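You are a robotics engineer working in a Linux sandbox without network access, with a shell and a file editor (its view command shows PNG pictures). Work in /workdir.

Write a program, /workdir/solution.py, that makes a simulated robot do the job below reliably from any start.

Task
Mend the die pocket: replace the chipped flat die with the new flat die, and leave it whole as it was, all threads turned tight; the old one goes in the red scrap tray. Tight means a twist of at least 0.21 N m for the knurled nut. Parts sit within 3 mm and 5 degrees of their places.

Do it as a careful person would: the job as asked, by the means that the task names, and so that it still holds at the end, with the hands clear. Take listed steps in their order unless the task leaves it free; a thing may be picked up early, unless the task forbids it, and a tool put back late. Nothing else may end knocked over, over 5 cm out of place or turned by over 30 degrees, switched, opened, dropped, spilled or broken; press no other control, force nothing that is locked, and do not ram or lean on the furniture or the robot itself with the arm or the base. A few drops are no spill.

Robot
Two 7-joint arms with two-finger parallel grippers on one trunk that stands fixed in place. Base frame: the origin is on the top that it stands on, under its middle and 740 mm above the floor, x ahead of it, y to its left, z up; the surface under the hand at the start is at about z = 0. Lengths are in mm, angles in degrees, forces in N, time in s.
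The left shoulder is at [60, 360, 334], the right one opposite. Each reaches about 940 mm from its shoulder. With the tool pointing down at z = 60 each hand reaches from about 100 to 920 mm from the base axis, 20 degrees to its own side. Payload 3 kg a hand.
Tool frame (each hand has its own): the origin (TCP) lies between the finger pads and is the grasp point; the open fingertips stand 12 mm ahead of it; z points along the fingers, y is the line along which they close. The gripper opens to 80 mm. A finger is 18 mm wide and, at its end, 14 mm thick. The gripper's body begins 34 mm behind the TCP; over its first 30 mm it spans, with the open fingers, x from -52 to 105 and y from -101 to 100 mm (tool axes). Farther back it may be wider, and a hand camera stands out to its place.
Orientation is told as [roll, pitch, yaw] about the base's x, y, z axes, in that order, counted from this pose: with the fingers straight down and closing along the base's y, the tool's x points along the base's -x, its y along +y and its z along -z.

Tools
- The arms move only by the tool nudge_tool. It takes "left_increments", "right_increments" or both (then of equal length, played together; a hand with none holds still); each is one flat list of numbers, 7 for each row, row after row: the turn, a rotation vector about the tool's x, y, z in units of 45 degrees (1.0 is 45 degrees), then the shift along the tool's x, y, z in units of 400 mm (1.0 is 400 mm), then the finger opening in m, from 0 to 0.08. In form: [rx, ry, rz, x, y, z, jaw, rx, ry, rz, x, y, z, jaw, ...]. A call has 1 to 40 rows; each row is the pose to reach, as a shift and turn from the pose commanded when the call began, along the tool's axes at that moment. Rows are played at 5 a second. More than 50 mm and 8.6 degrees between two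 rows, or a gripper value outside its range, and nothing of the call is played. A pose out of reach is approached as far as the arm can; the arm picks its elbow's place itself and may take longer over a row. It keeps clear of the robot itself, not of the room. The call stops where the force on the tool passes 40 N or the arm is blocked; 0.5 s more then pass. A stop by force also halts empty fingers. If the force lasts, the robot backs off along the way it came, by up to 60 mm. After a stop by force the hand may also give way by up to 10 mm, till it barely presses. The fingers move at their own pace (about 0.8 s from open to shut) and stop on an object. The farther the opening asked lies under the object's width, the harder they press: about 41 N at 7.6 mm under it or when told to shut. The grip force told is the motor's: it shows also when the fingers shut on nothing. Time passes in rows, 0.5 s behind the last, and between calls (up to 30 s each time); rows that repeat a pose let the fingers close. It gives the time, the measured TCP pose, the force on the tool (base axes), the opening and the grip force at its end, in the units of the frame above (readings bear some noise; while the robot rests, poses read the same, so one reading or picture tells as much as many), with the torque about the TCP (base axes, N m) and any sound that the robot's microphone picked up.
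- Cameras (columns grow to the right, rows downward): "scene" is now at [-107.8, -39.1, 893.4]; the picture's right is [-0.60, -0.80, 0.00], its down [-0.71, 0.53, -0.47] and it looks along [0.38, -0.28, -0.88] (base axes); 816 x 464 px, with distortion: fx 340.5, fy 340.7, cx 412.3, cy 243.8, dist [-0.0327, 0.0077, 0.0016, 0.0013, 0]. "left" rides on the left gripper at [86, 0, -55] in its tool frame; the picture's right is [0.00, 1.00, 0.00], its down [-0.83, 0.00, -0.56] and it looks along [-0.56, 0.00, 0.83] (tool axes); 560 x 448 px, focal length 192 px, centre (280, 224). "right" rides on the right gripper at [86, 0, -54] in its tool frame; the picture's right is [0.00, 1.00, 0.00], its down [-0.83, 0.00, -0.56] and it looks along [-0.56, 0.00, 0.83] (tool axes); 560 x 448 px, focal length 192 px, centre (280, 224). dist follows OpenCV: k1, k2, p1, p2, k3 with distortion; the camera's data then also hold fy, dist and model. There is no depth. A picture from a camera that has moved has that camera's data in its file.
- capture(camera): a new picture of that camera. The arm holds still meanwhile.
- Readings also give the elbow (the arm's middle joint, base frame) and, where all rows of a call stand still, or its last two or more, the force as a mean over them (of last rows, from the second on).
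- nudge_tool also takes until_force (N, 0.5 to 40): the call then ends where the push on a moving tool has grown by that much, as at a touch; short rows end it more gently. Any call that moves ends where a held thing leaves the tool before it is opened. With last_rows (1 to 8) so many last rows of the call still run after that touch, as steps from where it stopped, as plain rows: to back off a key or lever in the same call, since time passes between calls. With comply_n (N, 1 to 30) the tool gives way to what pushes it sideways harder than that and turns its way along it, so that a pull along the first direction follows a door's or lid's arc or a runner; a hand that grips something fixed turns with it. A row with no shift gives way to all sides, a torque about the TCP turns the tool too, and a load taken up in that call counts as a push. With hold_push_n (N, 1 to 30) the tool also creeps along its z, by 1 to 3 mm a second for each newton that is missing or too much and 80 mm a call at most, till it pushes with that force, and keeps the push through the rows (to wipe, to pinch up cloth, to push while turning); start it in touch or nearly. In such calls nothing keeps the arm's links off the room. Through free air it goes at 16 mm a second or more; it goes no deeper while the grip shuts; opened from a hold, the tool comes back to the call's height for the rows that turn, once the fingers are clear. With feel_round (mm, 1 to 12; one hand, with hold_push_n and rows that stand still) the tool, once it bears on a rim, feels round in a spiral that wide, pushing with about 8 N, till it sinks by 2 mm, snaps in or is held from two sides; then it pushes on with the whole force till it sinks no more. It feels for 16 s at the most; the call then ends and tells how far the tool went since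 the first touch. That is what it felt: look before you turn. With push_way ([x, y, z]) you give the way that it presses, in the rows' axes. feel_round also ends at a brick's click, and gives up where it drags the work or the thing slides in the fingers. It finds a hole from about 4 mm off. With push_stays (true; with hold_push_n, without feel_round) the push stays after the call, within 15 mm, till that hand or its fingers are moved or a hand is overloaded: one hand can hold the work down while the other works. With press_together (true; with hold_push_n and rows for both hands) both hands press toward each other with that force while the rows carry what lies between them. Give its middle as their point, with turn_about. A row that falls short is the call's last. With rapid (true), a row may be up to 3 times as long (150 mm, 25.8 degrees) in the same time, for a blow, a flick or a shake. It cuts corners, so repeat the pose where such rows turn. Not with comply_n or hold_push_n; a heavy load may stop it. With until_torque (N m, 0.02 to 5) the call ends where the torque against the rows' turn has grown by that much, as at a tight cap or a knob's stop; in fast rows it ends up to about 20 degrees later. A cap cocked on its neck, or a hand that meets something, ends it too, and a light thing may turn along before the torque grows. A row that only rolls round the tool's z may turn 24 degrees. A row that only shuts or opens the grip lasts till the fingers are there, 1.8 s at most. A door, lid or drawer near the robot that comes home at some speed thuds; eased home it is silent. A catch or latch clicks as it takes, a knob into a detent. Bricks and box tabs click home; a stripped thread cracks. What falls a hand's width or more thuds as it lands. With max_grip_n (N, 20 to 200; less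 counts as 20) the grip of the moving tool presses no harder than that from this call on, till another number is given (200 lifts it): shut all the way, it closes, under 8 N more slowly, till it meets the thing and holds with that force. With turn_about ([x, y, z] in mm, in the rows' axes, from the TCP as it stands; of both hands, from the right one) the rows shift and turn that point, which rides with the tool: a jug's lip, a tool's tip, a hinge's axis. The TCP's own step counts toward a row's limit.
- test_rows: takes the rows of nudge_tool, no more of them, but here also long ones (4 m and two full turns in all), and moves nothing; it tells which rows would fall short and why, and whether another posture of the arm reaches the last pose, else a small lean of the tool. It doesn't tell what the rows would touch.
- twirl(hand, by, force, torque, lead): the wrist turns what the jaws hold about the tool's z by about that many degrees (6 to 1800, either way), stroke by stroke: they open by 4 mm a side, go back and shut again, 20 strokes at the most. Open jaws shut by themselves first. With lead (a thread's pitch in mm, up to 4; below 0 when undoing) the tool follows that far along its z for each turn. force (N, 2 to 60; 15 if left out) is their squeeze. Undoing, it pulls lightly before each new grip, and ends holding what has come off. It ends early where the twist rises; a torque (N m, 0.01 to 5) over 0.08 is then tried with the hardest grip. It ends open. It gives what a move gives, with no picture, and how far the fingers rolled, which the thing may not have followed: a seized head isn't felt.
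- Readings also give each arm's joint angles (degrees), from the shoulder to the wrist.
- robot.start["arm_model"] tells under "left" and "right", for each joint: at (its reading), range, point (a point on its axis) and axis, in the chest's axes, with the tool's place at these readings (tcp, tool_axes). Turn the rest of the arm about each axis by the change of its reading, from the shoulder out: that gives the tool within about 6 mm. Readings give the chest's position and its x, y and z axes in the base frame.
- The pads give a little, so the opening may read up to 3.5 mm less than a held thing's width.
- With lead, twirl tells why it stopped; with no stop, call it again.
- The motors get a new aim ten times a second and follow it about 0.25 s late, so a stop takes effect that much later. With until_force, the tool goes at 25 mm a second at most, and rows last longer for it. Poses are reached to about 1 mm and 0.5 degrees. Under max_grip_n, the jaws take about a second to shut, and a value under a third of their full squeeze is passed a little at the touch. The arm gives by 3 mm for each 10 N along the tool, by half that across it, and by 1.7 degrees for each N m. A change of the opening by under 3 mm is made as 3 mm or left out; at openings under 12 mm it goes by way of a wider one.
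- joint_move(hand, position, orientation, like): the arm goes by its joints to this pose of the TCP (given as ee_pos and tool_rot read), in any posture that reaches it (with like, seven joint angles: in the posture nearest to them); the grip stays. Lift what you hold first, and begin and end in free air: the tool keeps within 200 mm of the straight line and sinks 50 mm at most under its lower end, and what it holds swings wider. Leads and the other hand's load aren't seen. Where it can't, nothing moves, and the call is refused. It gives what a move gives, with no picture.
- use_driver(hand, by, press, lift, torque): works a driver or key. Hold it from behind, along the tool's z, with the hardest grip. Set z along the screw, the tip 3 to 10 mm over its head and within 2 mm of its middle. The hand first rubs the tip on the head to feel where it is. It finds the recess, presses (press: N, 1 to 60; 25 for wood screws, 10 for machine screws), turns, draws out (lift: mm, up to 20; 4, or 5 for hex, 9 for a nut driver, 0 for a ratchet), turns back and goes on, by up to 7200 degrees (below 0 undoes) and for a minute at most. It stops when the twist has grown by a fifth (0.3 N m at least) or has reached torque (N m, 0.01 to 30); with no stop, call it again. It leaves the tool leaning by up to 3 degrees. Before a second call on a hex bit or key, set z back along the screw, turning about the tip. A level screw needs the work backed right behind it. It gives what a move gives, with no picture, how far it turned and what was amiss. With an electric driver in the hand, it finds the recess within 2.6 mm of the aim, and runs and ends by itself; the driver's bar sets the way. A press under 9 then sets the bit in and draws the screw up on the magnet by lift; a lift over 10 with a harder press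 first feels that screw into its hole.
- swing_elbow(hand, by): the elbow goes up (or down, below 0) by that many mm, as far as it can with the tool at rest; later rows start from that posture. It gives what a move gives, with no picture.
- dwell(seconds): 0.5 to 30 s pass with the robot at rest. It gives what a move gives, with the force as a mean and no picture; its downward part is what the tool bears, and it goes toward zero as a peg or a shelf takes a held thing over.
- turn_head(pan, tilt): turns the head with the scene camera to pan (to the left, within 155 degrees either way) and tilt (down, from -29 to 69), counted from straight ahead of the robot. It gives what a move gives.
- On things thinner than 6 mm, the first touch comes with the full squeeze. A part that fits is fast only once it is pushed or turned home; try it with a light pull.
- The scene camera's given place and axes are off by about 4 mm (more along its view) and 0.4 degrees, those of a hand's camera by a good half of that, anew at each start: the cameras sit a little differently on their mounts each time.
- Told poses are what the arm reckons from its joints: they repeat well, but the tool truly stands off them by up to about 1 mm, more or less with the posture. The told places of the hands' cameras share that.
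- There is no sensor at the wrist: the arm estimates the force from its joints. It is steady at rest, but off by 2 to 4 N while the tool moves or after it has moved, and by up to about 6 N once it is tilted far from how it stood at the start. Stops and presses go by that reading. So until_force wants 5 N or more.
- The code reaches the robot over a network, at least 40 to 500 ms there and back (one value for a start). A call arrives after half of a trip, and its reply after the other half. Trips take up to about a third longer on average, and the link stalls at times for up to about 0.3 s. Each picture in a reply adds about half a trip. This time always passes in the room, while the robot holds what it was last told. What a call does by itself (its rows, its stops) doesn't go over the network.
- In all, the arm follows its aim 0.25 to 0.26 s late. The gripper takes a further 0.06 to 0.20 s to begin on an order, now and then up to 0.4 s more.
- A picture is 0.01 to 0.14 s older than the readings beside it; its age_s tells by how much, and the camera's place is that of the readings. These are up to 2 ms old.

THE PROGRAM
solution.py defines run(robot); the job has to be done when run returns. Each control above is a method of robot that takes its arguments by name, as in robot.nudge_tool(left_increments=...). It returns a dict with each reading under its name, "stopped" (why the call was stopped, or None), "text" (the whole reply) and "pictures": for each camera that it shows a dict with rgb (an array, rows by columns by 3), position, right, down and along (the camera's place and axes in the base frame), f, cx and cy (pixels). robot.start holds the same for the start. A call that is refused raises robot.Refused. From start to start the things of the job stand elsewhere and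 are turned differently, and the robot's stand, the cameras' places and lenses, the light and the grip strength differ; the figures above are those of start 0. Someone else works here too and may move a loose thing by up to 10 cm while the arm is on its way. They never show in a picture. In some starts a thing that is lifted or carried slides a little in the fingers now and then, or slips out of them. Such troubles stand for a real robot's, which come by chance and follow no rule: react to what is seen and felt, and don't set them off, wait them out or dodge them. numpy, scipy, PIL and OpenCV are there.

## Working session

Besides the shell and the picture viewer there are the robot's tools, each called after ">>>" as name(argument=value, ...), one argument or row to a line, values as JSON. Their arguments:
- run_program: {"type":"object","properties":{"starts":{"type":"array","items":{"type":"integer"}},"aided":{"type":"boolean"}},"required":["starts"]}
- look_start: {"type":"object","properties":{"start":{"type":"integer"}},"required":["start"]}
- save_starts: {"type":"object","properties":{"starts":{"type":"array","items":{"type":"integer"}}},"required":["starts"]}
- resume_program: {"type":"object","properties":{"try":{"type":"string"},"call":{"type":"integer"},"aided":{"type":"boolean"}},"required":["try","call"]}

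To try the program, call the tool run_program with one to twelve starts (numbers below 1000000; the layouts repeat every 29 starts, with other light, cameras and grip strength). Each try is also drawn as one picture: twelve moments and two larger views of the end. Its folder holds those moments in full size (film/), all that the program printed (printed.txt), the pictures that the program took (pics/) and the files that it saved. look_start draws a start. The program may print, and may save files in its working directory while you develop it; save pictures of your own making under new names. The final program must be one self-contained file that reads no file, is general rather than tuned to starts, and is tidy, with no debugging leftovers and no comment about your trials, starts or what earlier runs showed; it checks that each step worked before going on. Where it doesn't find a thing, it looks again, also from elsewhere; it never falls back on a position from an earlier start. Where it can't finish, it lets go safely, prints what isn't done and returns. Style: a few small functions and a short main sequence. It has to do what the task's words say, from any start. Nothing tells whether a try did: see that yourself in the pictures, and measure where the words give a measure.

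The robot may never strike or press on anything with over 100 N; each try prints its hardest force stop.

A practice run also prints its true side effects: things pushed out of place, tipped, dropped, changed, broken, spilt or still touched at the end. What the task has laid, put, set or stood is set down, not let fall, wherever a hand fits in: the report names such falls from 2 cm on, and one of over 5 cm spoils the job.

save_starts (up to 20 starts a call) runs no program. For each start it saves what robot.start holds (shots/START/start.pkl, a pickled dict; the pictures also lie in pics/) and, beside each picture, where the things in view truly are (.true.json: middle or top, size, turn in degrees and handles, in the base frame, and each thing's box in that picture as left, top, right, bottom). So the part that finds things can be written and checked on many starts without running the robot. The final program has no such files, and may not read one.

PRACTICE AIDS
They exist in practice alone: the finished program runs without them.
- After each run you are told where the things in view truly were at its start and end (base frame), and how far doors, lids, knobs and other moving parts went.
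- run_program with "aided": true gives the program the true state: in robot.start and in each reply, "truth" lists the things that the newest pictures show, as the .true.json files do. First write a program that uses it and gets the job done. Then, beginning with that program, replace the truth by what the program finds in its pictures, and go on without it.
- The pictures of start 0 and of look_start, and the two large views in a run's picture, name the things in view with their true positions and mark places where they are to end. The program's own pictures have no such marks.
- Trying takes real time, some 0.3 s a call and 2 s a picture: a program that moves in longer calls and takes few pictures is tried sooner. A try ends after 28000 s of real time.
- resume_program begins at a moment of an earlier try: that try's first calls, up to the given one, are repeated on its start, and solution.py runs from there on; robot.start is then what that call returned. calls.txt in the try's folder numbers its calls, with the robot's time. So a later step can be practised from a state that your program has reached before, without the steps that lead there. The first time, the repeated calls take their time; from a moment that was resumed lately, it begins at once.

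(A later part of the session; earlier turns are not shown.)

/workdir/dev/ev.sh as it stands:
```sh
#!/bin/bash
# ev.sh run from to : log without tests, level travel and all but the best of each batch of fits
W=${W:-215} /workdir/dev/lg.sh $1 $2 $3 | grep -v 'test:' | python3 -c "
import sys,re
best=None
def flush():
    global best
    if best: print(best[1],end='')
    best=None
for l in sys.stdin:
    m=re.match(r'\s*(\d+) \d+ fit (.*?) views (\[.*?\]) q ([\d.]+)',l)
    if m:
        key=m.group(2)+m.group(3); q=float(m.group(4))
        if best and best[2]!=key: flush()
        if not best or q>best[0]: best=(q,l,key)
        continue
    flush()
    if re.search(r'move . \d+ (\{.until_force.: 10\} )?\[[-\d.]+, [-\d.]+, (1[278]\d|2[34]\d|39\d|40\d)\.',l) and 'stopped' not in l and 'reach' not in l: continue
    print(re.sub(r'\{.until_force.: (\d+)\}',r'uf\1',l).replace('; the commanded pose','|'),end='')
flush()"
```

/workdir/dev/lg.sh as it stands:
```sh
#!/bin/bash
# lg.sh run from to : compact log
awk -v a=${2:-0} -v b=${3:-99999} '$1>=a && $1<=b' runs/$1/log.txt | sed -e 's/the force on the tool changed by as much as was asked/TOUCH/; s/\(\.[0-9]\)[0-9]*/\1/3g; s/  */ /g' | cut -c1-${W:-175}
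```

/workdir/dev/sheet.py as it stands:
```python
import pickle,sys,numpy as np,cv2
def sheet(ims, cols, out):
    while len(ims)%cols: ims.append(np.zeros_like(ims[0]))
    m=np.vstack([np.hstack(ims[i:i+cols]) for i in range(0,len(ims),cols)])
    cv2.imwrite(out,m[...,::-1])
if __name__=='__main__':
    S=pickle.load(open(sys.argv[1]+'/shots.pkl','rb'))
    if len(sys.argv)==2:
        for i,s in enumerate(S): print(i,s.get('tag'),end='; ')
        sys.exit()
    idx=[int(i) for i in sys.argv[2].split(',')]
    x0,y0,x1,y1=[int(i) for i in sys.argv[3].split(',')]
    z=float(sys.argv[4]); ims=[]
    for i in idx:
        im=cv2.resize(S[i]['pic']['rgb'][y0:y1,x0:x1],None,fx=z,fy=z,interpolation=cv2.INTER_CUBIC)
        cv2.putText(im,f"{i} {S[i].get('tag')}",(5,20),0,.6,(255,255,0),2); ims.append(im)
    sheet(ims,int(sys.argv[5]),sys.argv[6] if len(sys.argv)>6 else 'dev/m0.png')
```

```bash
cd /workdir && W=200 dev/ev.sh 038_start57 0 60 | head -40;  W=200 dev/ev.sh 038_start57 882 1380 | grep -v 'move l' | head -80; cat dev/sim.py
```

```text
 0 0 SURVEY
 0 0 OVERVIEW
 9 18 FIND die pocket (171.9 -86.6 8.0 | -117.8 0.0 0.0)
 27 51 fit die pocket views [1, 2, 3, 4] q 0.77 (181.2 -90.6 8.0 | -120.7 0.0 0.0) moved [ 9.3 -4. 0. ] ERR [ 0.2 -0.6 -0. ] yaw 0.3 tilt 0 mount [-1.7 0. 0.8] 
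 27 51 FIND new die (62.2 -244.3 17.0 | 159.6 0.0 0.0)
 43 65 fit new die views [5, 6, 7, 8] q 0.54 (65.5 -240.3 17.0 | -20.1 0.0 0.0) moved [2.7 6.3 0. ] ERR [ 0.5 -0.3 0. ] yaw -0.1 tilt 0 
 43 65 OVERVIEW
 882 890 fit new die views [86] q 0.41 (-3.5 -196.7 17.0 | -17.9 -0.0 180.0) moved [0.8 2.4 0. ] ERR [17.5 -5.7 -0. ] yaw -0.9 tilt 0 
 882 890 FIND new die (5.6 -203.4 85.3 | -89.8 -2.7 -3.7)
 906 923 fit new die views [87, 88, 89, 90] q 0.70 (-21.3 -191.8 16.0 | -17.7 0.4 -0.4) moved [ 3.1 -0.2 -2.6] ERR [-0.3 -0.8 -1. ] yaw -0.7 tilt 0 
 912 947 JOINT_MOVE [58.5, -14.7, -0.9, 146.6, -0.6, 48.3, -44.3] 
 912 947 CHOOSE_GRIP new die die pocket
 920 947 DRAG new die
 999 980 BACK_OFF new die
1002 982 fit new die views [91] q 0.69 (6.5 -198.3 17.0 | -16.6 0.0 0.0) moved [-1.3 0.9 0. ] ERR [ 0.5 -0.3 -0. ] yaw -0.6 tilt 0 
1002 982 CHOOSE_GRIP new die die pocket
1002 982 DRAG new die
1071 1005 BACK_OFF new die
1074 1008 fit new die views [92] q 0.63 (32.8 -206.2 17.0 | -15.3 0.0 -0.0) moved [-2.7 -0.1 0. ] ERR [-0.2 0.8 -0. ] yaw 0.7 tilt 0 
1074 1008 FIND new die (66.0 -215.0 89.1 | -89.7 -15.0 -19.9)
1092 1028 fit new die views [93, 94, 95, 96] q 0.69 (31.9 -206.7 17.0 | -16.3 0.0 0.0) moved [-3.6 -0.6 0. ] ERR [-1.1 0.3 -0. ] yaw -0.3 tilt 0 
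1092 1028 CHOOSE_GRIP new die die pocket
1092 1028 DRAG new die
1210 1073 BACK_OFF new die
1213 1075 fit new die views [97] q 0.73 (177.8 -205.7 17.0 | -15.0 0.0 0.0) moved [-4.1 1. 0. ] ERR [-0.2 0.3 -0. ] yaw -0.0 tilt 0 
1213 1075 CHOOSE_GRIP new die die pocket
1215 1075 APPROACH new die (181.7 -206.7 38.0 | -15.0 20.0 0.0) 36.0
1220 1086 fit new die views [98] q 0.73 (178.4 -206.2 17.0 | -14.6 0.0 0.0) moved [ 0.6 -0.5 0. ] ERR [ 0.4 -0.2 -0. ] yaw 0.4 tilt 0 
1223 1090 fit new die views [99] q 0.79 (178.7 -206.1 17.0 | -15.2 0.0 0.0) moved [0.3 0.1 0. ] ERR [ 0.7 -0.1 -0. ] yaw -0.2 tilt 0 
1223 1090 LIFT new die 20.0
1226 1094 fit new die views [100] q 0.66 (178.4 -206.4 57.9 | -15.3 -2.1 0.0) moved [ 0.7 -0.2 -1.5] ERR [ 1.4 -0.4 -1.1] yaw -0.3 tilt 0 hold (4.6 0.0 -22.3 | -0.6 -22.1 0.4)
1226 1094 PUT new die die pocket
1232 1101 fit new die views [101] q 0.90 (176.7 -86.3 76.6 | -120.7 2.3 0.0) moved [0.6 0.9 1.5] ERR [-0.3 -0.3 0.6] yaw -0.7 tilt 2 hold (3.1 0.1 -21.3 | -0.5 -20.1 0.3)
1232 1101 fit die pocket views [101] q 0.76 (181.0 -90.2 8.0 | -120.5 0.0 0.0) moved [-0.4 0.4 0. ] ERR [ 0. -0.2 0. ] yaw -0.5 tilt 0 
1237 1108 fit die pocket views [102] q 0.70 (181.7 -89.7 8.0 | -120.5 0.0 0.0) moved [0.7 0.5 0. ] ERR [0.7 0.3 0. ] yaw -0.5 tilt 0 
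1237 1108 fit new die views [102] q 0.87 (175.7 -87.0 33.0 | -119.9 0.0 0.0) moved [-0.1 -0.8 0. ] ERR [ 0.7 0. -0. ] yaw 0.1 tilt 0 
1241 1118 JOINT_MOVE [85.9, -17.3, -28.3, 146.6, -10.9, 49.1, -36.5] 
1241 1118 CHOOSE_GRIP clamp die pocket
1243 1118 APPROACH clamp (339.0 -148.9 13.7 | -60.0 0.0 -0.0) 42.4
1247 1130 fit clamp views [103] q 0.99 (339.0 -149.6 6.0 | -60.1 0.0 -0.0) moved [ 0. -0.7 0. ] ERR [ 0. -0.6 0. ] yaw -0.1 tilt 0 
1250 1133 fit clamp views [104] q 0.81 (339.2 -149.6 6.0 | -59.9 0.0 0.0) moved [0.2 0. 0. ] ERR [ 0.2 -0.6 0. ] yaw 0.1 tilt 0 
1250 1133 LIFT clamp 26.4
1253 1138 fit clamp views [105] q 0.90 (338.5 -149.8 48.6 | -59.9 -0.4 -0.0) moved [-0.2 0.4 0.1] ERR [ 0.5 -0.8 0.6] yaw 0.1 tilt 0 hold (0.5 0.0 -6.6 | 0.4 -0.5 0.3)
1253 1138 PUT clamp die pocket
1259 1142 fit clamp views [106] q 0.92 (213.6 -69.5 96.8 | -30.4 -0.2 0.2) moved [ 0.5 -0.2 -0.3] ERR [ 0.6 -0.5 -0.2] yaw 0.6 tilt 0 hold (1.0 0.1 -6.9 | 0.4 -0.9 0.3)
1259 1142 fit die pocket views [106] q 0.63 (181.0 -90.1 8.0 | -120.8 0.0 0.0) moved [-0.7 -0.4 0. ] ERR [-0. -0.1 0. ] yaw -0.8 tilt 0 
1264 1149 fit die pocket views [107] q 0.72 (180.7 -90.2 8.0 | -120.7 0.0 0.0) moved [-0.3 -0.1 0. ] ERR [-0.3 -0.2 0. ] yaw -0.7 tilt 0 
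1264 1149 fit clamp views [107] q 0.95 (212.7 -70.5 56.0 | -31.3 0.0 0.0) moved [ 0.4 -0.1 0. ] ERR [ 0.7 -0.5 0. ] yaw -0.3 tilt 0 
1264 1149 CHOOSE_GRIP clamp die pocket
1266 1149 APPROACH clamp (338.8 -28.9 13.7 | -59.7 0.0 0.0) 42.4
1271 1158 fit clamp views [108] q 0.99 (338.9 -28.8 6.0 | -59.7 0.0 0.0) moved [0.2 0.1 0. ] ERR [-0.1 0.2 0. ] yaw 0.3 tilt 0 
1274 1161 fit clamp views [109] q 0.81 (339.2 -29.6 6.0 | -59.6 0.0 0.0) moved [ 0.2 -0.8 0. ] ERR [ 0.2 -0.6 0. ] yaw 0.4 tilt 0 
1274 1161 LIFT clamp 26.4
1277 1165 fit clamp views [110] q 0.97 (338.6 -28.9 48.0 | -59.6 -0.1 -0.0) moved [-0.2 0.5 0.5] ERR [ 0.6 -0.9 0. ] yaw 0.4 tilt 0 hold (0.6 0.1 -7.5 | 0.3 -0.3 0.3)
1277 1165 PUT clamp die pocket
1283 1170 fit clamp views [111] q 0.90 (178.9 -127.8 98.2 | -30.7 -0.4 -0.1) moved [ 0.3 -0.2 -0.3] ERR [ 0.9 -0.8 0.2] yaw 0.3 tilt 0 hold (1.1 0.1 -7.7 | 0.3 -1.1 0.3)
1283 1170 fit die pocket views [111] q 0.78 (181.7 -90.5 8.0 | -120.5 0.0 0.0) moved [ 1. -0.3 0. ] ERR [ 0.7 -0.5 0. ] yaw -0.5 tilt 0 
1288 1177 fit die pocket views [112] q 0.72 (181.1 -90.4 8.0 | -121.0 0.0 0.0) moved [-0.6 0.1 0. ] ERR [ 0.1 -0.4 0. ] yaw -1.0 tilt 0 
1288 1177 fit clamp views [112] q 0.90 (178.9 -127.5 56.0 | -30.7 0.0 0.0) moved [0.2 0.1 0. ] ERR [-0.1 0.5 0. ] yaw 0.3 tilt 0 
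1288 1177 SCREW_ON nut
1288 1177 CHOOSE_GRIP nut die pocket
1290 1177 APPROACH nut (310.4 -239.8 15.0 | -159.2 0.0 0.0) 43.8
1295 1189 fit nut views [113] q 1.00 (310.6 -240.5 11.0 | -54.2 0.0 -0.0) moved [ 0.2 -0.7 0. ] ERR [-0.4 -0.5 0. ] yaw - tilt 0 
1298 1192 fit nut views [114] q 0.79 (309.8 -240.6 11.0 | -54.2 0.0 -0.0) moved [-0.9 -0.1 0. ] ERR [-1.2 -0.6 0. ] yaw - tilt 0 
1298 1192 LIFT nut 27.8
1301 1197 fit nut views [115] q 1.00 (310.4 -240.1 53.1 | -54.2 0.2 -0.8) moved [0.7 0.2 0.5] ERR [-0.6 -0.1 0.1] yaw - tilt 0 hold (-0.1 0.1 -3.7 | 105.0 -0.1 -0.9)
1301 1197 PUT nut die pocket
1306 1200 fit nut views [116] q 0.98 (212.3 -70.4 122.6 | -61.0 -0.4 -0.2) moved [ 0.3 -0.1 0.1] ERR [ 0.3 -0.4 0.6] yaw - tilt 1 hold (-0.4 0.2 -3.6 | 105.0 -0.2 -0.8)
1306 1200 fit die pocket views [116] q 0.74 (179.9 -90.6 8.0 | -121.6 0.0 0.0) moved [-1.2 -0.2 0. ] ERR [-1.1 -0.6 0. ] yaw -1.6 tilt 0 
1311 1207 fit die pocket views [117] q 0.73 (180.9 -90.2 8.0 | -120.5 0.0 0.0) moved [1. 0.4 0. ] ERR [-0.1 -0.2 0. ] yaw -0.5 tilt 0 
1311 1207 fit nut views [117] q 0.91 (211.3 -69.9 80.5 | -60.5 0.0 0.0) moved [-0.3 -0.1 0. ] ERR [0.3 0.1 0.5] yaw - tilt 0 
1312 1207 APPROACH nut (211.3 -69.9 84.5 | -56.0 0.0 0.0) 44
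1315 1211 fit die pocket views [118] q 0.86 (181.0 -90.0 8.0 | -120.1 0.0 0.0) moved [0.1 0.2 0. ] ERR [0. 0. 0.] yaw -0.1 tilt 0 
1315 1211 fit nut views [118] q 1.00 (211.6 -69.7 80.5 | -60.1 0.0 0.0) moved [ 0.4 -0.3 0. ] ERR [0.6 0.3 0.5] yaw - tilt 0 
1318 1215 fit nut views [119] q 0.91 (212.2 -70.5 80.5 | -60.1 0.0 0.0) moved [ 0.6 -0.8 0. ] ERR [ 1.2 -0.5 0.5] yaw - tilt 0 
1350 1311 twirl 120 [211.7, -69.5, 76.5] [0.0, -0.1, -100.5] the twist at the wrist rose to the torque asked for ['fingers rolled: 33.0', 'strokes: 2']
1352 1315 PRINT Trying again: stopped in row 3 (left hand): the force on the tool passed its limit at 40 N (the readings are from after the stop)| is now the measured one.
1352 1315 BACK_OFF nut
1356 1318 fit die pocket views [120] q 0.83 (180.8 -89.3 8.0 | -120.6 0.0 0.0) moved [-0.2 0.6 0. ] ERR [-0.2 0.7 0. ] yaw 0.4 tilt 0 
1356 1318 fit nut views [120] q 0.86 (211.8 -69.3 73.0 | -120.6 0.0 0.0) moved [ 0.3 -0.2 0. ] ERR [-0.2 0.7 0. ] yaw - tilt 0 
1356 1318 SCREW_ON nut
1357 1318 APPROACH nut (211.8 -69.3 77.0 | -92.0 0.0 0.0) 44
1362 1322 fit die pocket views [121] q 0.83 (180.8 -89.8 8.0 | -120.7 0.0 -0.0) moved [-0. -0.4 0. ] ERR [-0.2 0.2 0. ] yaw 0.3 tilt 0 
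1362 1322 fit nut views [121] q 0.88 (211.8 -69.6 73.0 | -120.7 0.0 0.0) moved [0. 0.2 0. ] ERR [-0.2 0.4 0. ] yaw - tilt 0 
1365 1326 fit nut views [122] q 0.74 (211.8 -70.4 73.0 | -120.7 0.0 0.0) moved [-0. -0.9 0. ] ERR [-0.2 -0.4 0. ] yaw - tilt 0 
1366 1338 twirl 120 [212.2, -69.2, 77.3] [0.0, -0.1, -105.5] the twist at the wrist rose to the torque asked for ['fingers rolled: 9.0', 'strokes: 2']
1370 1356 twirl 120 [212.2, -69.9, 77.4] [0.0, -0.1, -107.3] the twist at the wrist rose to the torque asked for ['fingers rolled: 1.0', 'strokes: 2']
import sys; sys.path.insert(0,'/workdir/dev')
from tv import *
import re, collections, warnings
def overviews():
    d={}
    for f in sorted(glob.glob('/workdir/runs/*/pics/*_scene.png')):
        m=re.search(r'runs/(\d+)_start(\d+)/pics/(\d+)_',f)
        if m and int(m.group(3))>0 and int(m.group(1))>=19: d[int(m.group(2))%29]=f
    return d
def oview(f):
    p=json.load(open(f[:-3]+'json')); p['rgb']=cv2.imread(f)[...,::-1].copy(); v=View(p,told_pose(p))
    lens=np.array([[v.focal,0,v.centre[0]],[0,v.focal,v.centre[1]],[0,0,1]]); v.rgb=cv2.undistort(p['rgb'],lens,np.array(p['dist'],float)); return v
def truth(n):
    out={}
    for x in glob.glob(f'/workdir/shots/{n}/pics/*.true.json'):
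        d=json.load(open(x))
        for t in (d if isinstance(d,list) else d['things']):
            if 'centre' in t: out[t['name']]=t
    return out
def setup(n,f):
    J=Job(FakeRobot()); B=J.bench; B.measure(oview(f)); T=truth(n)
    for th,name,z in ((B.pocket,'die pocket',8),(B.tray,'scrap tray',13),(B.new_die,'flat die',17)):
        if name not in T: return None
        th.place(frame(*T[name]['centre'][:2],z,T[name]['yaw']))
    work=[B.pocket.pose@frame(x,0,60,yaw) for x in (-35,35) for yaw in range(0,360,20)]
    J.arms.sort(key=lambda a:a.strain(work).clip(0,100).sum()); J.arm=J.arms[0]
    def use(arm):
        if arm is not J.arm: J.arm.pose=J.arm.pose_at(480,90*J.arm.sign,400,45*J.arm.sign)
        J.arm=arm
    J.use=use
    for a in J.arms: a.pose=a.pose_at(480,90*a.sign,400,45*a.sign); a.jaw=40
    return J
def carry(J,part,goal,log,limit=8):
    for k in range(limit):
        if J.has_arrived(part,goal): part.trail.clear(); return k
        t=time.time(); g=J.choose_grip(part,goal)
        if g is None:
            for a in J.arms:
                J.use(a); dr=J.choose_drag(a,part)
                if dr: break
            else: log.append(f'   {part.name} NO GRIP at {fmt(part.pose)}'); return 99
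            log.append(f'   {part.name} DRAG {a.side[0]} {fmt(dr[0])} -> {fmt(dr[-1])} {time.time()-t:.1f}s'); part.trail.append(part.pose[:3,3]); part.place(frame(*(dr[-1]-dr[0])[:3,3])@part.pose); a.pose=raised(dr[-1],HOVER); continue
        a=J.arm; a.pose=g.pose; a.load=part; part.place(part.pose,a); a.jaw=0; a.pose=raised(a.pose,HOVER)
        try: r=J.choose_release(part,goal)
        except Mishap: log.append(f'   {part.name} NO PLACE'); a.load=None; return 97
        a.pose=r; pose=part.pose; a.load=None; a.jaw=40; a.pose=raised(r,HOVER); J.bench.settle(part,pose); part.fell=False; part.trail.append(pose[:3,3])
        log.append(f'   {part.name:11s} {a.side[0]} grip {fmt(g.pose)} s{a.strain(g.pose)[0]:.0f} -> {fmt(r)} s{a.strain(r)[0]:.0f} {part.host.name if part.host else ""} {time.time()-t:.1f}s')
    return 98
def steps(J):
    B=J.bench
    tray=Goal(B.tray,[frame(x,0,z,yaw,roll=roll) for (z,roll),yaw,x in product(((8,0),(1,90)),(0,25,-25),(0,18,-18))])
    return [(p,TABLE) for p in B.nuts+B.clamps]+[(B.old_die,tray)]+[(p,Goal(B.pocket,[p.seat])) for p in (B.new_die,*B.clamps)]+[(p,Goal(B.pocket,[raised(p.seat,THREAD)])) for p in B.nuts]
if __name__=='__main__':
    O=overviews()
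    for n in map(int,sys.argv[1:]):
        if n not in O: continue
        J=setup(n,O[n])
        if J is None: print(n,'no truth'); continue
        log=[]; t=time.time(); c=[carry(J,p,g,log) for p,g in steps(J)]
        print(n,J.arms[0].side,c,'%.0fs'%(time.time()-t),'max strain',max([int(x) for l in log for x in re.findall(r' s(\d+)',l)]))
        for l in log:
            if os.environ.get('V') or max(c)>1 and ('die' in l[:16] or 'NO' in l): print(l)
```

View /workdir/runs/038_start57/film.png

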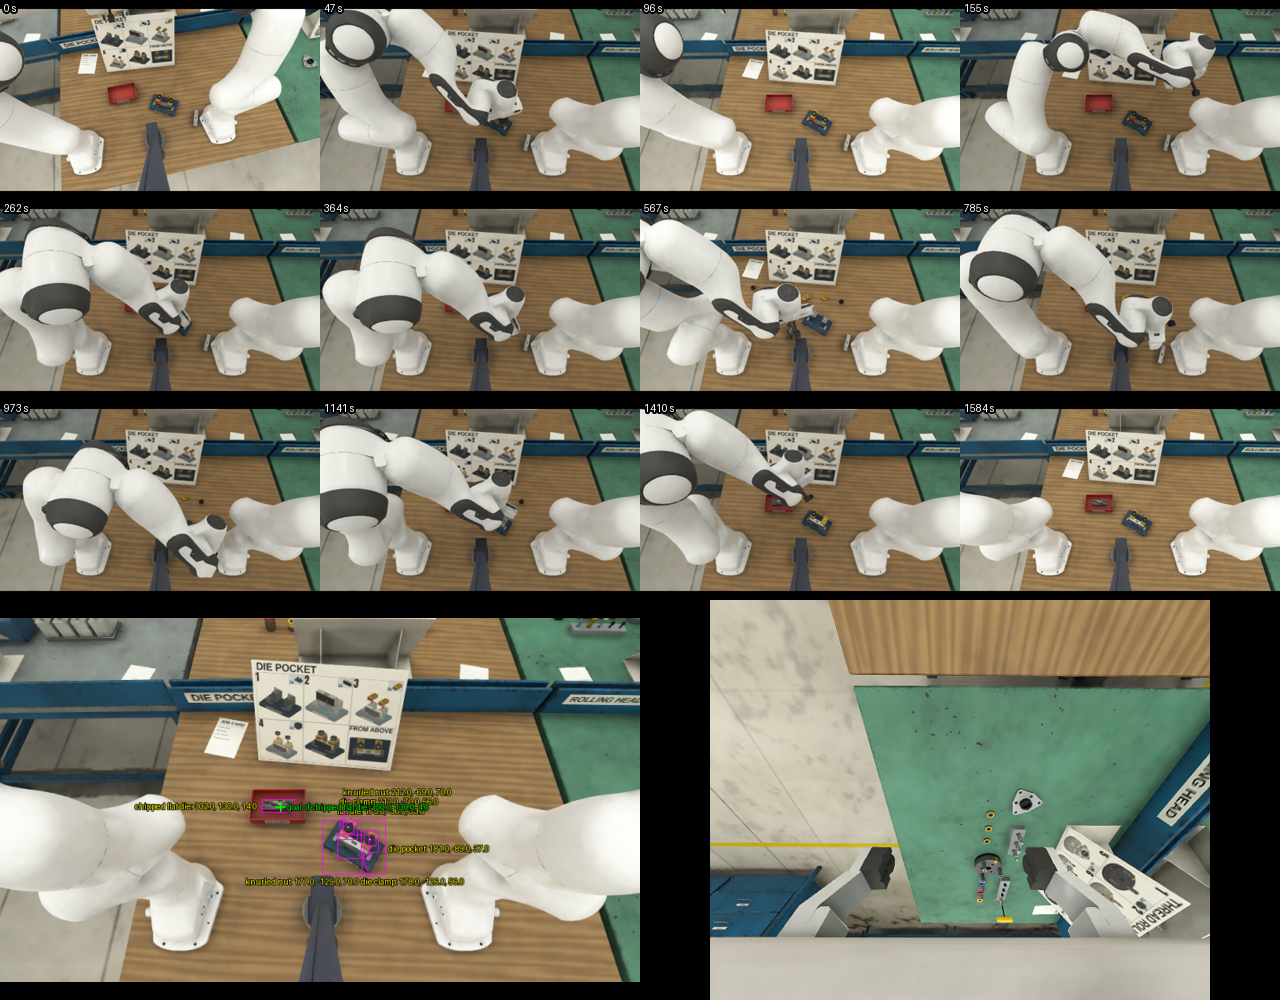

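```bash
cd /workdir && W=260 dev/lg.sh 038_start57 398 534 | cut -c1-260 | awk 'NR<=8 || (NR>38 && NR<70) || NR>125'; cat dev/t42.py; cat dev/tv.py
```

```text
 398 620 fit scrap tray views [69] q 0.66 (301.5 130.1 13.0 | -90.2 0.0 -0.0) moved [-0.3 0.2 0. ] ERR [1.5 0.1 0. ] yaw -0.2 tilt 0 
 398 620 fit chipped die views [69] q 0.91 (302.4 130.3 14.0 | 89.2 0.0 90.0) moved [0.9 0.3 0. ] ERR [ 0.4 0.3 -0. ] yaw -179.8 tilt 90 
 398 620 CHOOSE_GRIP new die die pocket
 398 620 DRAG new die
 399 620 test: left hand would fall short: row 4, 5 (row 4: the arm would meet the robot's body; short by 16.0 mm and 1.0 degrees; no clear posture reaches the last pose from here; it d
 400 620 test: left hand would fall short: row 7, 8 (row 7: the arm would meet the robot's body; short by 20.0 mm and 2.0 degrees; no clear posture reaches the last pose from here; it d
 401 620 test: left hand would fall short: row 4, 5 (row 4: the arm would meet the robot's body; short by 17.0 mm and 1.0 degrees; no clear posture reaches the last pose from here; it d
 402 620 test: left hand would fall short: row 7, 8 (row 7: the arm would meet the robot's body; short by 16.0 mm and 1.0 degrees; no clear posture reaches the last pose from here; it d
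 438 620 test: left hand would fall short: row 6, 7, 8 (row 6: the arm would meet the other arm; short by 18.0 mm and 2.0 degrees; no clear posture reaches the last pose from here; it d
 439 620 test: left hand would fall short: row 4, 5 (row 4: the arm would meet the robot's body; short by 32.0 mm and 3.0 degrees; no clear posture reaches the last pose from here; it d
 440 620 test: left hand would fall short: row 7, 8 (row 7: the arm would meet the robot's body; short by 32.0 mm and 3.0 degrees; no clear posture reaches the last pose from here; it d
 441 620 test: left hand would fall short: row 4, 5 (row 4: the arm would meet the other arm; short by 40.0 mm and 3.0 degrees; no clear posture reaches the last pose from here; it does
 442 620 test: left hand would fall short: row 7, 8 (row 7: the arm would meet the other arm; short by 40.0 mm and 3.0 degrees; no clear posture reaches the last pose from here; it does
 443 620 test: left hand would fall short: row 5 (row 5: the arm would meet the robot's body; short by 42.0 mm and 0.0 degrees; no clear posture reaches the last pose from here; it does
 444 620 test: left hand would fall short: row 7 (row 7: the arm would meet the robot's body; short by 42.0 mm and 0.0 degrees; no clear posture reaches the last pose from here; it does
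 445 620 test: left hand would fall short: row 4, 5 (row 4: the arm would meet the robot's body; short by 63.0 mm and 6.0 degrees; another posture of the arm reaches the last pose)
 447 620 test: left hand would fall short: row 3, 4, 5 (row 3: the arm would meet the other arm; short by 15.0 mm and 2.0 degrees; no clear posture reaches the last pose from here)
 448 620 test: left hand would fall short: row 6, 7, 8 (row 6: the arm would meet the other arm; short by 18.0 mm and 2.0 degrees; no clear posture reaches the last pose from here)
 449 620 test: left hand would fall short: row 4, 5 (row 4: the arm would meet the robot's body; short by 22.0 mm and 2.0 degrees; no clear posture reaches the last pose from here; it d
 450 620 test: left hand would fall short: row 7, 8 (row 7: the arm would meet the robot's body; short by 22.0 mm and 2.0 degrees; no clear posture reaches the last pose from here; it d
 451 620 test: left hand would fall short: row 3, 4, 5 (row 3: the arm would meet the other arm; short by 15.0 mm and 0.0 degrees; no clear posture reaches the last pose from here; it d
 452 620 test: left hand would fall short: row 5, 6, 7 (row 5: the arm would meet the other arm; short by 18.0 mm and 2.0 degrees; no clear posture reaches the last pose from here; it d
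 453 620 test: left hand would fall short: row 4, 5 (row 4: the arm would meet the robot's body; short by 19.0 mm and 2.0 degrees; no clear posture reaches the last pose from here; it d
 454 620 test: left hand would fall short: row 6, 7 (row 6: the arm would meet the robot's body; short by 19.0 mm and 2.0 degrees; no clear posture reaches the last pose from here; it d
 455 620 test: left hand would fall short: row 4, 5 (row 4: the arm would meet the robot's body; short by 35.0 mm and 3.0 degrees; no clear posture reaches the last pose from here; it d
 456 620 test: left hand would fall short: row 6, 7 (row 6: the arm would meet the robot's body; short by 35.0 mm and 3.0 degrees; no clear posture reaches the last pose from here; it d
 457 620 test: left hand would fall short: row 4, 5 (row 4: the arm would meet the robot's body; short by 75.0 mm and 7.0 degrees; no clear posture reaches the last pose from here; it d
 458 620 test: left hand would fall short: row 8, 9 (row 8: the arm would meet the robot's body; short by 75.0 mm and 7.0 degrees; no clear posture reaches the last pose from here; it d
 459 620 test: left hand would fall short: row 4, 5 (row 4: the arm would meet the other arm; short by 63.0 mm and 6.0 degrees; no clear posture reaches the last pose from here; it does
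 460 620 test: left hand would fall short: row 7, 8 (row 7: the arm would meet the other arm; short by 63.0 mm and 6.0 degrees; no clear posture reaches the last pose from here; it does
 461 620 test: left hand would fall short: row 4, 5 (row 4: the arm would meet the robot's body; short by 10.0 mm and 1.0 degrees; no clear posture reaches the last pose from here; it d
 462 620 test: left hand would fall short: row 8 (row 8: the arm would meet the robot's body; short by 43.0 mm and 0.0 degrees; no clear posture reaches the last pose from here; it does
 463 620 test: left hand would fall short: row 3, 4, 5 (row 3: the arm would meet the other arm; short by 15.0 mm and 1.0 degrees; no clear posture reaches the last pose from here; it d
 464 620 test: left hand would fall short: row 5, 6, 7 (row 5: the arm would meet the other arm; short by 18.0 mm and 2.0 degrees; no clear posture reaches the last pose from here; it d
 465 620 test: left hand would fall short: row 4, 5 (row 4: the arm would meet the robot's body; short by 21.0 mm and 2.0 degrees; no clear posture reaches the last pose from here; it d
 466 620 test: left hand would fall short: row 6, 7 (row 6: the arm would meet the robot's body; short by 21.0 mm and 2.0 degrees; no clear posture reaches the last pose from here; it d
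 467 620 test: left hand would fall short: row 4, 5 (row 4: the arm would meet the robot's body; short by 48.0 mm and 4.0 degrees; no clear posture reaches the last pose from here; it d
 468 620 test: left hand would fall short: row 7, 8 (row 7: the arm would meet the robot's body; short by 41.0 mm and 3.0 degrees; no clear posture reaches the last pose from here; it d
 469 620 test: left hand would fall short: row 4, 5 (row 4: the arm would meet the robot's body; short by 25.0 mm and 2.0 degrees; no clear posture reaches the last pose from here; it d
 526 620 test: left hand would fall short: row 11, 12, 13, 14 (row 11: the arm would meet the robot's body; short by 6.0 mm and 0.0 degrees; no clear posture reaches the last pose from 
 527 620 test: left hand would fall short: row 8, 9, 10, 11 (row 8: the arm would meet the robot's body; short by 19.0 mm and 7.0 degrees; another posture of the arm reaches the last po
 528 620 test: left hand would fall short: row 11, 12, 13, 14 (row 11: the arm would meet the robot's body; short by 19.0 mm and 7.0 degrees; another posture of the arm reaches the last
 531 647 move l 2 [301.9, 130.3, 125.0] [-0.4, 0.6, -90.4] F [-0.7, 1.1, 1.3] Mz -0.2 gap 0.0 31.4 J 79 -12 -41 167 -20 24 -33 
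 532 650 move l 12 [102.1, -195.5, 125.5] [-19.8, -29.9, -82.9] F [1.2, -1.6, 0.7] Mz -0.1 gap 0.0 31.2 J 110 20 -23 131 96 24 -88 
 533 654 move l 3 {'until_force': 10} [34.6, -228.8, 87.8] [-19.8, -30.1, -90.3] F [0.5, -0.1, -0.4] Mz 0.1 gap 0.0 31.5 J 111 28 -18 123 99 24 -90 
 534 657 move l 8 {'until_force': 6} [33.5, -228.6, 52.4] [-20.3, -30.1, -90.0] F [-0.7, -1.0, 1.8] Mz 0.1 gap 0.0 30.9 J 111 34 -18 121 105 26 -96 stopped in row 2 (left hand): TOUCH; the commanded pose now lies on the row's line, as far along as the tool got
import sys; sys.path.insert(0,'/workdir/dev')
from tv import *
V=load_views('/workdir/runs/035_start42'); d=V[101]
J=rjob(d,'left'); B=J.bench
nut=B.nuts[0]; nut.place(frame(361.6,-13.1,5,-43.4,0,180))
for k in range(4):
    a=J.arms[0]
    g=list(J.grips(a,nut)); print(a.side,len(g), fmt(nut.pose))
    if g: break
    t=time.time(); print([np.round(s[:2,3]) for s in J.slides(a,nut)][:8], time.time()-t)
    dr=J.choose_drag(a,nut); print(dr and (fmt(dr[0]),fmt(dr[-1])),time.time()-t)
    if not dr: break
    nut.place(frame(*(dr[-1]-dr[0])[:3,3])@nut.pose)
import sys,glob,pickle,json,time,os
sys.path.insert(0,'/workdir/dev')
from sheet import sheet
exec(''.join(open(f).read() for f in sorted(glob.glob('/workdir/src/*.py'))))
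np.set_printoptions(suppress=True,precision=2,linewidth=200)
def true_pose(t):
    n=t['name']; c=list(t['centre'])
    if n=='die pocket': c[2]=8
    if n=='knurled nut': c[2]+=3*np.cos(np.radians(t['tilt']))
    return frame(*c,yaw=t['yaw']+(90 if n=='die clamp' else 0),roll=t['tilt'])
KIND={'die pocket':POCKET,'flat die':NEW_DIE,'chipped flat die':OLD_DIE,'die clamp':CLAMP,'knurled nut':NUT,'scrap tray':TRAY}
TH={k:Thing(k,v) for k,v in KIND.items()}
def yaw_of(T): return np.degrees(np.arctan2(T[1,0],T[0,0]))
def hview(s,mount=np.eye(4)):
    H=frame(*s['p']); H[:3,:3]=s['R']@np.diag([-1.,1,-1])
    v=View(s['pic'],H@CAMERA@mount,H,s.get('gap',80)); v.hand=H; v.rgb=s['pic']['rgb']; return v
def overlay(v,items,others=[],box=(0,0,560,448),z=1.5,text=''):
    x0,y0,x1,y1=box; rgb=v.rgb.copy()
    rgb[cv2.morphologyEx(v.open,cv2.MORPH_GRADIENT,np.ones((2,2),np.uint8))>0]=(0,255,255)
    im=cv2.resize(rgb[y0:y1,x0:x1],None,fx=z,fy=z,interpolation=cv2.INTER_CUBIC)
    for th,T in items:
        P,n,f,w=match_edges(v,th,T,others,np.eye(4),1.5)
        for u,g in zip(v.project(placed(T,P)),w):
            cv2.circle(im,tuple(np.int32(((u+.5-[x0,y0])*z-.5)*16)),16,(0,255,0) if g else (255,0,255),-1,cv2.LINE_AA,4)
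    cv2.putText(im,text,(5,18),0,.55,(255,255,0),2)
    return im
def load_views(run):
    out={}
    with open(f'{run}/views.pkl','rb') as f:
        while True:
            try: d=pickle.load(f)
            except EOFError: break
            d['run']=run; out[d['n']]=d
    return out
def rview(d,mount=None):
    pic=dict(d['pic']); fs=sorted(glob.glob(f"{d['run']}/pics/*_left.png")+glob.glob(f"{d['run']}/pics/*_right.png"))
    fs=sorted([f for f in fs if not os.path.basename(f).startswith('000')],key=lambda f:int(os.path.basename(f).split('_')[0]))
    pic['rgb']=cv2.imread(fs[d['n']-1])[...,::-1].copy()
    v=View(pic,d['hand']@(d['camera'] if mount is None else CAMERA@mount),d['hand'],d['gap']); v.hand=d['hand']; v.rgb=pic['rgb']; return v
def rbench(d):
    B=Bench()
    for th,T in zip(B.things,d['things']): th.host=None; th.offset=T
    B.new_die.mark=d['mark'] and Mark(*d['mark']); B.ends=d['ends']; B.spots=d.get('spots')
    B.fixtures+=[Box(frame(end,lane,0,pitch=26)@frame(100,0,150),np.array((100,25,150))) for end,lane in zip(B.ends,B.lanes)]
    return B
class FakeRobot:
    Refused=ValueError
    def __init__(s):
        s.start=pickle.load(open('/workdir/shots/0/start.pkl','rb'))
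    def test_rows(s,**k): return {'text':'every row is in reach'}
def rjob(d,main=None):
    J=Job(FakeRobot()); B=rbench(d); J.bench=B
    for a in J.arms: a.bench=B
    J.arms.sort(key=lambda a:a.side!=(main or d['side'])); J.arm=J.arms[0]; J.arm.pose=d['hand']; J.arm.jaw=d['gap']
    return J
def fmt(T):
    e = Rotation.from_matrix(T[:3, :3] @ frame(pitch=1e-3)[:3, :3]).as_euler('ZYX', degrees=True)
    return '(%.1f %.1f %.1f | %.1f %.1f %.1f)' % (*T[:3, 3], *e)
```

```bash
cd /workdir && V=1 python3 dev/sim.py 28 14 2>&1 | tail -30
```

```text
28 left [1, 1, 1, 1, 1, 2, 1, 1, 1, 1] 14s max strain 74
   nut         l grip (211.8 -69.9 77.0 | -121.0 0.0 0.0) s0 -> (310.0 -240.0 15.0 | -150.0 0.0 0.0) s0  2.3s
   nut         l grip (177.8 -126.7 77.0 | -121.0 0.0 0.0) s0 -> (400.0 360.0 15.0 | 0.0 0.0 0.0) s0  1.9s
   clamp       l grip (212.7 -70.4 63.7 | -31.0 0.0 -0.0) s0 -> (340.0 -150.0 13.7 | -60.0 0.0 -0.0) s0  0.8s
   clamp       l grip (178.6 -127.2 63.7 | -31.0 0.0 -0.0) s0 -> (340.0 -30.0 13.7 | -60.0 0.0 -0.0) s0  0.6s
   chipped die l grip (175.2 -86.5 46.0 | -121.0 0.0 0.0) s0 -> (300.0 130.0 34.0 | -90.0 0.0 0.0) s1 scrap tray 0.7s
   new die DRAG l (33.8 -228.6 46.0 | -75.0 -15.0 0.0) -> (178.6 -267.5 46.0 | -75.0 0.0 0.0) 1.2s
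   new die     l grip (217.4 -281.6 30.0 | -20.0 0.0 0.0) s74 -> (171.1 -93.4 46.0 | -121.0 0.0 0.0) s0 die pocket 0.3s
   clamp       l grip (340.0 -150.0 13.7 | -60.0 0.0 0.0) s0 -> (212.7 -70.4 63.7 | -31.0 0.0 -0.0) s0 die pocket 1.0s
   clamp       l grip (340.0 -30.0 13.7 | -60.0 0.0 0.0) s0 -> (178.6 -127.2 63.7 | -31.0 0.0 -0.0) s0 die pocket 1.0s
   nut         l grip (310.0 -240.0 15.0 | -150.0 0.0 0.0) s0 -> (211.8 -69.9 84.5 | -151.0 0.0 0.0) s0 die pocket 2.1s
   nut         l grip (400.0 360.0 15.0 | -0.0 0.0 -0.0) s0 -> (177.8 -126.7 84.5 | -76.0 0.0 -0.0) s0 die pocket 1.9s
14 left [1, 1, 1, 1, 1, 2, 1, 1, 1, 1] 15s max strain 33
   nut         l grip (311.4 10.2 77.0 | -138.0 0.0 0.0) s0 -> (310.0 -210.0 15.0 | -150.0 0.0 0.0) s0  2.5s
   nut         l grip (262.2 -34.1 77.0 | -138.0 0.0 0.0) s0 -> (340.0 -300.0 15.0 | -150.0 0.0 0.0) s3  2.4s
   clamp       l grip (312.0 9.4 63.7 | -48.0 0.0 -0.0) s0 -> (160.0 -150.0 13.7 | -90.0 0.0 0.0) s0  0.9s
   clamp       l grip (262.8 -34.9 63.7 | -48.0 0.0 -0.0) s0 -> (370.0 -150.0 13.7 | -60.0 0.0 -0.0) s0  0.8s
   chipped die l grip (271.4 5.1 46.0 | -138.0 0.0 0.0) s0 -> (400.0 180.0 34.0 | -90.0 0.0 0.0) s0 scrap tray 1.2s
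   new die DRAG l (207.0 -318.6 46.0 | -165.0 -15.0 0.0) -> (132.0 -188.7 46.0 | -165.0 0.0 -0.0) 1.4s
   new die     l grip (112.0 -162.1 30.0 | 127.0 0.0 0.0) s33 -> (271.4 5.1 46.0 | -138.0 0.0 0.0) s0 die pocket 0.3s
   clamp       l grip (160.0 -150.0 13.7 | -90.0 0.0 0.0) s0 -> (312.0 9.4 63.7 | -48.0 0.0 -0.0) s0 die pocket 0.6s
   clamp       l grip (370.0 -150.0 13.7 | -60.0 0.0 -0.0) s0 -> (262.8 -34.9 63.7 | -48.0 0.0 -0.0) s0 die pocket 1.0s
   nut         l grip (310.0 -210.0 15.0 | -150.0 0.0 0.0) s0 -> (311.4 10.2 84.5 | -138.0 0.0 0.0) s0 die pocket 2.2s
   nut         l grip (340.0 -300.0 15.0 | -150.0 0.0 0.0) s3 -> (262.2 -34.1 84.5 | -153.0 0.0 0.0) s0 die pocket 1.9s
```

```bash
cd /workdir && for d in runs/*_start28 runs/*_start57 runs/*_start86 runs/*_start115; do echo $d $(grep -c 'DRAG new' $d/log.txt 2>/dev/null) $(tail -2 $d/printed.txt | tr '\n' ' ' | cut -c1-150); done; W=230 dev/lg.sh 038_start57 398 534 | grep -n 'test:' | sed -n '5,40p' | cut -c1-200
```

```text
runs/013_start28 (135, -270, "left hand would fall short: row 19, 20, 21, 22 (row 19: the arm would meet the robot's body; short by 10.0 mm and 0.0 degrees; no cle
runs/015_start28 None [ 58.7 -839.2 399.4] False None [ 60.3 840. 400.8] False
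runs/022_start28 0 [165] Stopped: the new die is nowhere to be seen. Not done: find the pocket, the tray and the new die; undo a nut; lay a nut aside; undo a nut; lay a
runs/024_start28 0 [157] GIVEUP the new die is nowhere to be seen calls 162 views 34 tests 75 clock 269 wall 182 cpu 76
runs/026_start28 1 [98] GIVEUP the new die lies where no hand can take it calls 103 views 12 tests 67 clock 123 wall 106 cpu 24
runs/027_start28 0 [61] 224 73.32603549957275 calls 61 views 12 tests 27 clock 102 wall 122 cpu 20
runs/028_start28 0 calls 16 views 0 tests 1 clock 37 wall 16 cpu 1
runs/029_start28 20 [1256] GIVEUP it failed again and again calls 1262 views 93 tests 988 clock 1084 wall 1025 cpu 316
runs/030_start28 0 [27] back [329.8, -0.9, 149.6] [345.0, 464.8, 454.1] [-35.9, 67.5, 89.1, 140.0, -75.6, 72.8, 11.7] calls 27 views 0 tests 3 clock 73 wall 48 cpu 2
runs/031_start28 3 [302] done calls 307 views 32 tests 188 clock 331 wall 200 cpu 33
runs/036_start28 0 [526] Stopped: the chipped die is nowhere to be seen. Not done: put the chipped die in the scrap tray; put the new die in its place; put the clamp in
runs/038_start28 0 [1229] Stopped: it failed again and again. Not done: put the chipped die in the scrap tray; put the new die in its place; put the clamp in its place;
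runs/025_start57 0 calls 79 views 16 tests 38 clock 98 wall 70 cpu 4
runs/031_start57 2 [230] done calls 236 views 27 tests 143 clock 256 wall 166 cpu 36
runs/038_start57 7 [1500] The die pocket is mended. calls 1505 views 143 tests 855 clock 1584 wall 1060 cpu 129
runs/031_start86 1 [169] done calls 175 views 22 tests 103 clock 222 wall 130 cpu 29
runs/032_start115 3 [604] The die pocket is mended. calls 610 views 85 tests 167 clock 1043 wall 681 cpu 58
9: 403 620 test: left hand would fall short: row 4, 5 (row 4: the arm would meet the robot's body; short by 15.0 mm and 1.0 degrees; no clear posture reaches the last pose from here; it d
10: 404 620 test: left hand would fall short: row 7, 8 (row 7: the arm would meet the robot's body; short by 15.0 mm and 1.0 degrees; no clear posture reaches the last pose from here; it d
11: 405 620 test: left hand would fall short: row 4, 5 (row 4: the arm would meet the robot's body; short by 17.0 mm and 1.0 degrees; no clear posture reaches the last pose from here; it d
12: 406 620 test: left hand would fall short: row 7, 8 (row 7: the arm would meet the robot's body; short by 17.0 mm and 1.0 degrees; no clear posture reaches the last pose from here; it d
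13: 407 620 test: left hand would fall short: row 4, 5 (row 4: the arm would meet the robot's body; short by 25.0 mm and 2.0 degrees; no clear posture reaches the last pose from here; it d
14: 408 620 test: left hand would fall short: row 7, 8 (row 7: the arm would meet the robot's body; short by 25.0 mm and 2.0 degrees; no clear posture reaches the last pose from here; it d
15: 410 620 test: left hand would fall short: row 4 (row 4: the arm would meet the robot's body; short by 11.0 mm and 1.0 degrees; another posture of the arm reaches the last pose)
16: 412 620 test: left hand would fall short: row 3, 4, 5 (row 3: the arm would meet the other arm; short by 15.0 mm and 1.0 degrees; no clear posture reaches the last pose from here; it d
17: 413 620 test: left hand would fall short: row 6, 7, 8 (row 6: the arm would meet the other arm; short by 18.0 mm and 2.0 degrees; no clear posture reaches the last pose from here; it d
18: 414 620 test: left hand would fall short: row 4, 5 (row 4: the arm would meet the robot's body; short by 8.0 mm and 1.0 degrees; no clear posture reaches the last pose from here; it do
19: 415 620 test: left hand would fall short: row 7, 8 (row 7: the arm would meet the robot's body; short by 8.0 mm and 1.0 degrees; no clear posture reaches the last pose from here; it do
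20: 416 620 test: left hand would fall short: row 4, 5 (row 4: the arm would meet the robot's body; short by 28.0 mm and 2.0 degrees; no clear posture reaches the last pose from here; it d
21: 417 620 test: left hand would fall short: row 6, 7 (row 6: the arm would meet the robot's body; short by 27.0 mm and 2.0 degrees; no clear posture reaches the last pose from here; it d
22: 419 620 test: left hand would fall short: row 5 (row 5: the arm would meet the robot's body; short by 14.0 mm and 0.0 degrees; no clear posture reaches the last pose from here; it does
23: 420 620 test: left hand would fall short: row 8 (row 8: the arm would meet the robot's body; short by 13.0 mm and 0.0 degrees; no clear posture reaches the last pose from here; it does
24: 421 620 test: left hand would fall short: row 4, 5 (row 4: the arm would meet the robot's body; short by 17.0 mm and 1.0 degrees; no clear posture reaches the last pose from here; it d
25: 422 620 test: left hand would fall short: row 6, 7 (row 6: the arm would meet the robot's body; short by 17.0 mm and 1.0 degrees; no clear posture reaches the last pose from here; it d
26: 423 620 test: left hand would fall short: row 4, 5 (row 4: the arm would meet the robot's body; short by 4.0 mm and 0.0 degrees; no clear posture reaches the last pose from here; it do
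27: 424 620 test: left hand would fall short: row 6, 7 (row 6: the arm would meet the robot's body; short by 4.0 mm and 0.0 degrees; no clear posture reaches the last pose from here; it do
28: 425 620 test: left hand would fall short: row 4, 5 (row 4: the arm would meet the robot's body; short by 75.0 mm and 7.0 degrees; no clear posture reaches the last pose from here; it d
29: 426 620 test: left hand would fall short: row 7, 8 (row 7: the arm would meet the robot's body; short by 68.0 mm and 6.0 degrees; no clear posture reaches the last pose from here; it d
30: 427 620 test: left hand would fall short: row 3, 4, 5 (row 3: the arm would meet the other arm; short by 15.0 mm and 0.0 degrees; no clear posture reaches the last pose from here; it d
31: 428 620 test: left hand would fall short: row 5, 6, 7 (row 5: the arm would meet the other arm; short by 18.0 mm and 2.0 degrees; no clear posture reaches the last pose from here; it d
32: 430 620 test: left hand would fall short: row 4, 5 (row 4: the arm would meet the robot's body; short by 20.0 mm and 2.0 degrees; no clear posture reaches the last pose from here; it d
33: 431 620 test: left hand would fall short: row 7, 8 (row 7: the arm would meet the robot's body; short by 20.0 mm and 2.0 degrees; no clear posture reaches the last pose from here; it d
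34: 432 620 test: left hand would fall short: row 4, 5 (row 4: the arm would meet the robot's body; short by 20.0 mm and 2.0 degrees; no clear posture reaches the last pose from here; it d
35: 433 620 test: left hand would fall short: row 7, 8 (row 7: the arm would meet the robot's body; short by 31.0 mm and 3.0 degrees; no clear posture reaches the last pose from here; it d
36: 435 620 test: left hand would fall short: row 4, 5 (row 4: the arm would meet the robot's body; short by 11.0 mm and 1.0 degrees; no clear posture reaches the last pose from here; it d
37: 436 620 test: left hand would fall short: row 7, 8 (row 7: the arm would meet the robot's body; short by 11.0 mm and 1.0 degrees; no clear posture reaches the last pose from here; it d
38: 437 620 test: left hand would fall short: row 3, 4, 5 (row 3: the arm would meet the other arm; short by 15.0 mm and 1.0 degrees; no clear posture reaches the last pose from here; it d
39: 438 620 test: left hand would fall short: row 6, 7, 8 (row 6: the arm would meet the other arm; short by 18.0 mm and 2.0 degrees; no clear posture reaches the last pose from here; it d
40: 439 620 test: left hand would fall short: row 4, 5 (row 4: the arm would meet the robot's body; short by 32.0 mm and 3.0 degrees; no clear posture reaches the last pose from here; it d
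41: 440 620 test: left hand would fall short: row 7, 8 (row 7: the arm would meet the robot's body; short by 32.0 mm and 3.0 degrees; no clear posture reaches the last pose from here; it d
42: 441 620 test: left hand would fall short: row 4, 5 (row 4: the arm would meet the other arm; short by 40.0 mm and 3.0 degrees; no clear posture reaches the last pose from here; it does
43: 442 620 test: left hand would fall short: row 7, 8 (row 7: the arm would meet the other arm; short by 40.0 mm and 3.0 degrees; no clear posture reaches the last pose from here; it does
44: 443 620 test: left hand would fall short: row 5 (row 5: the arm would meet the robot's body; short by 42.0 mm and 0.0 degrees; no clear posture reaches the last pose from here; it does
```

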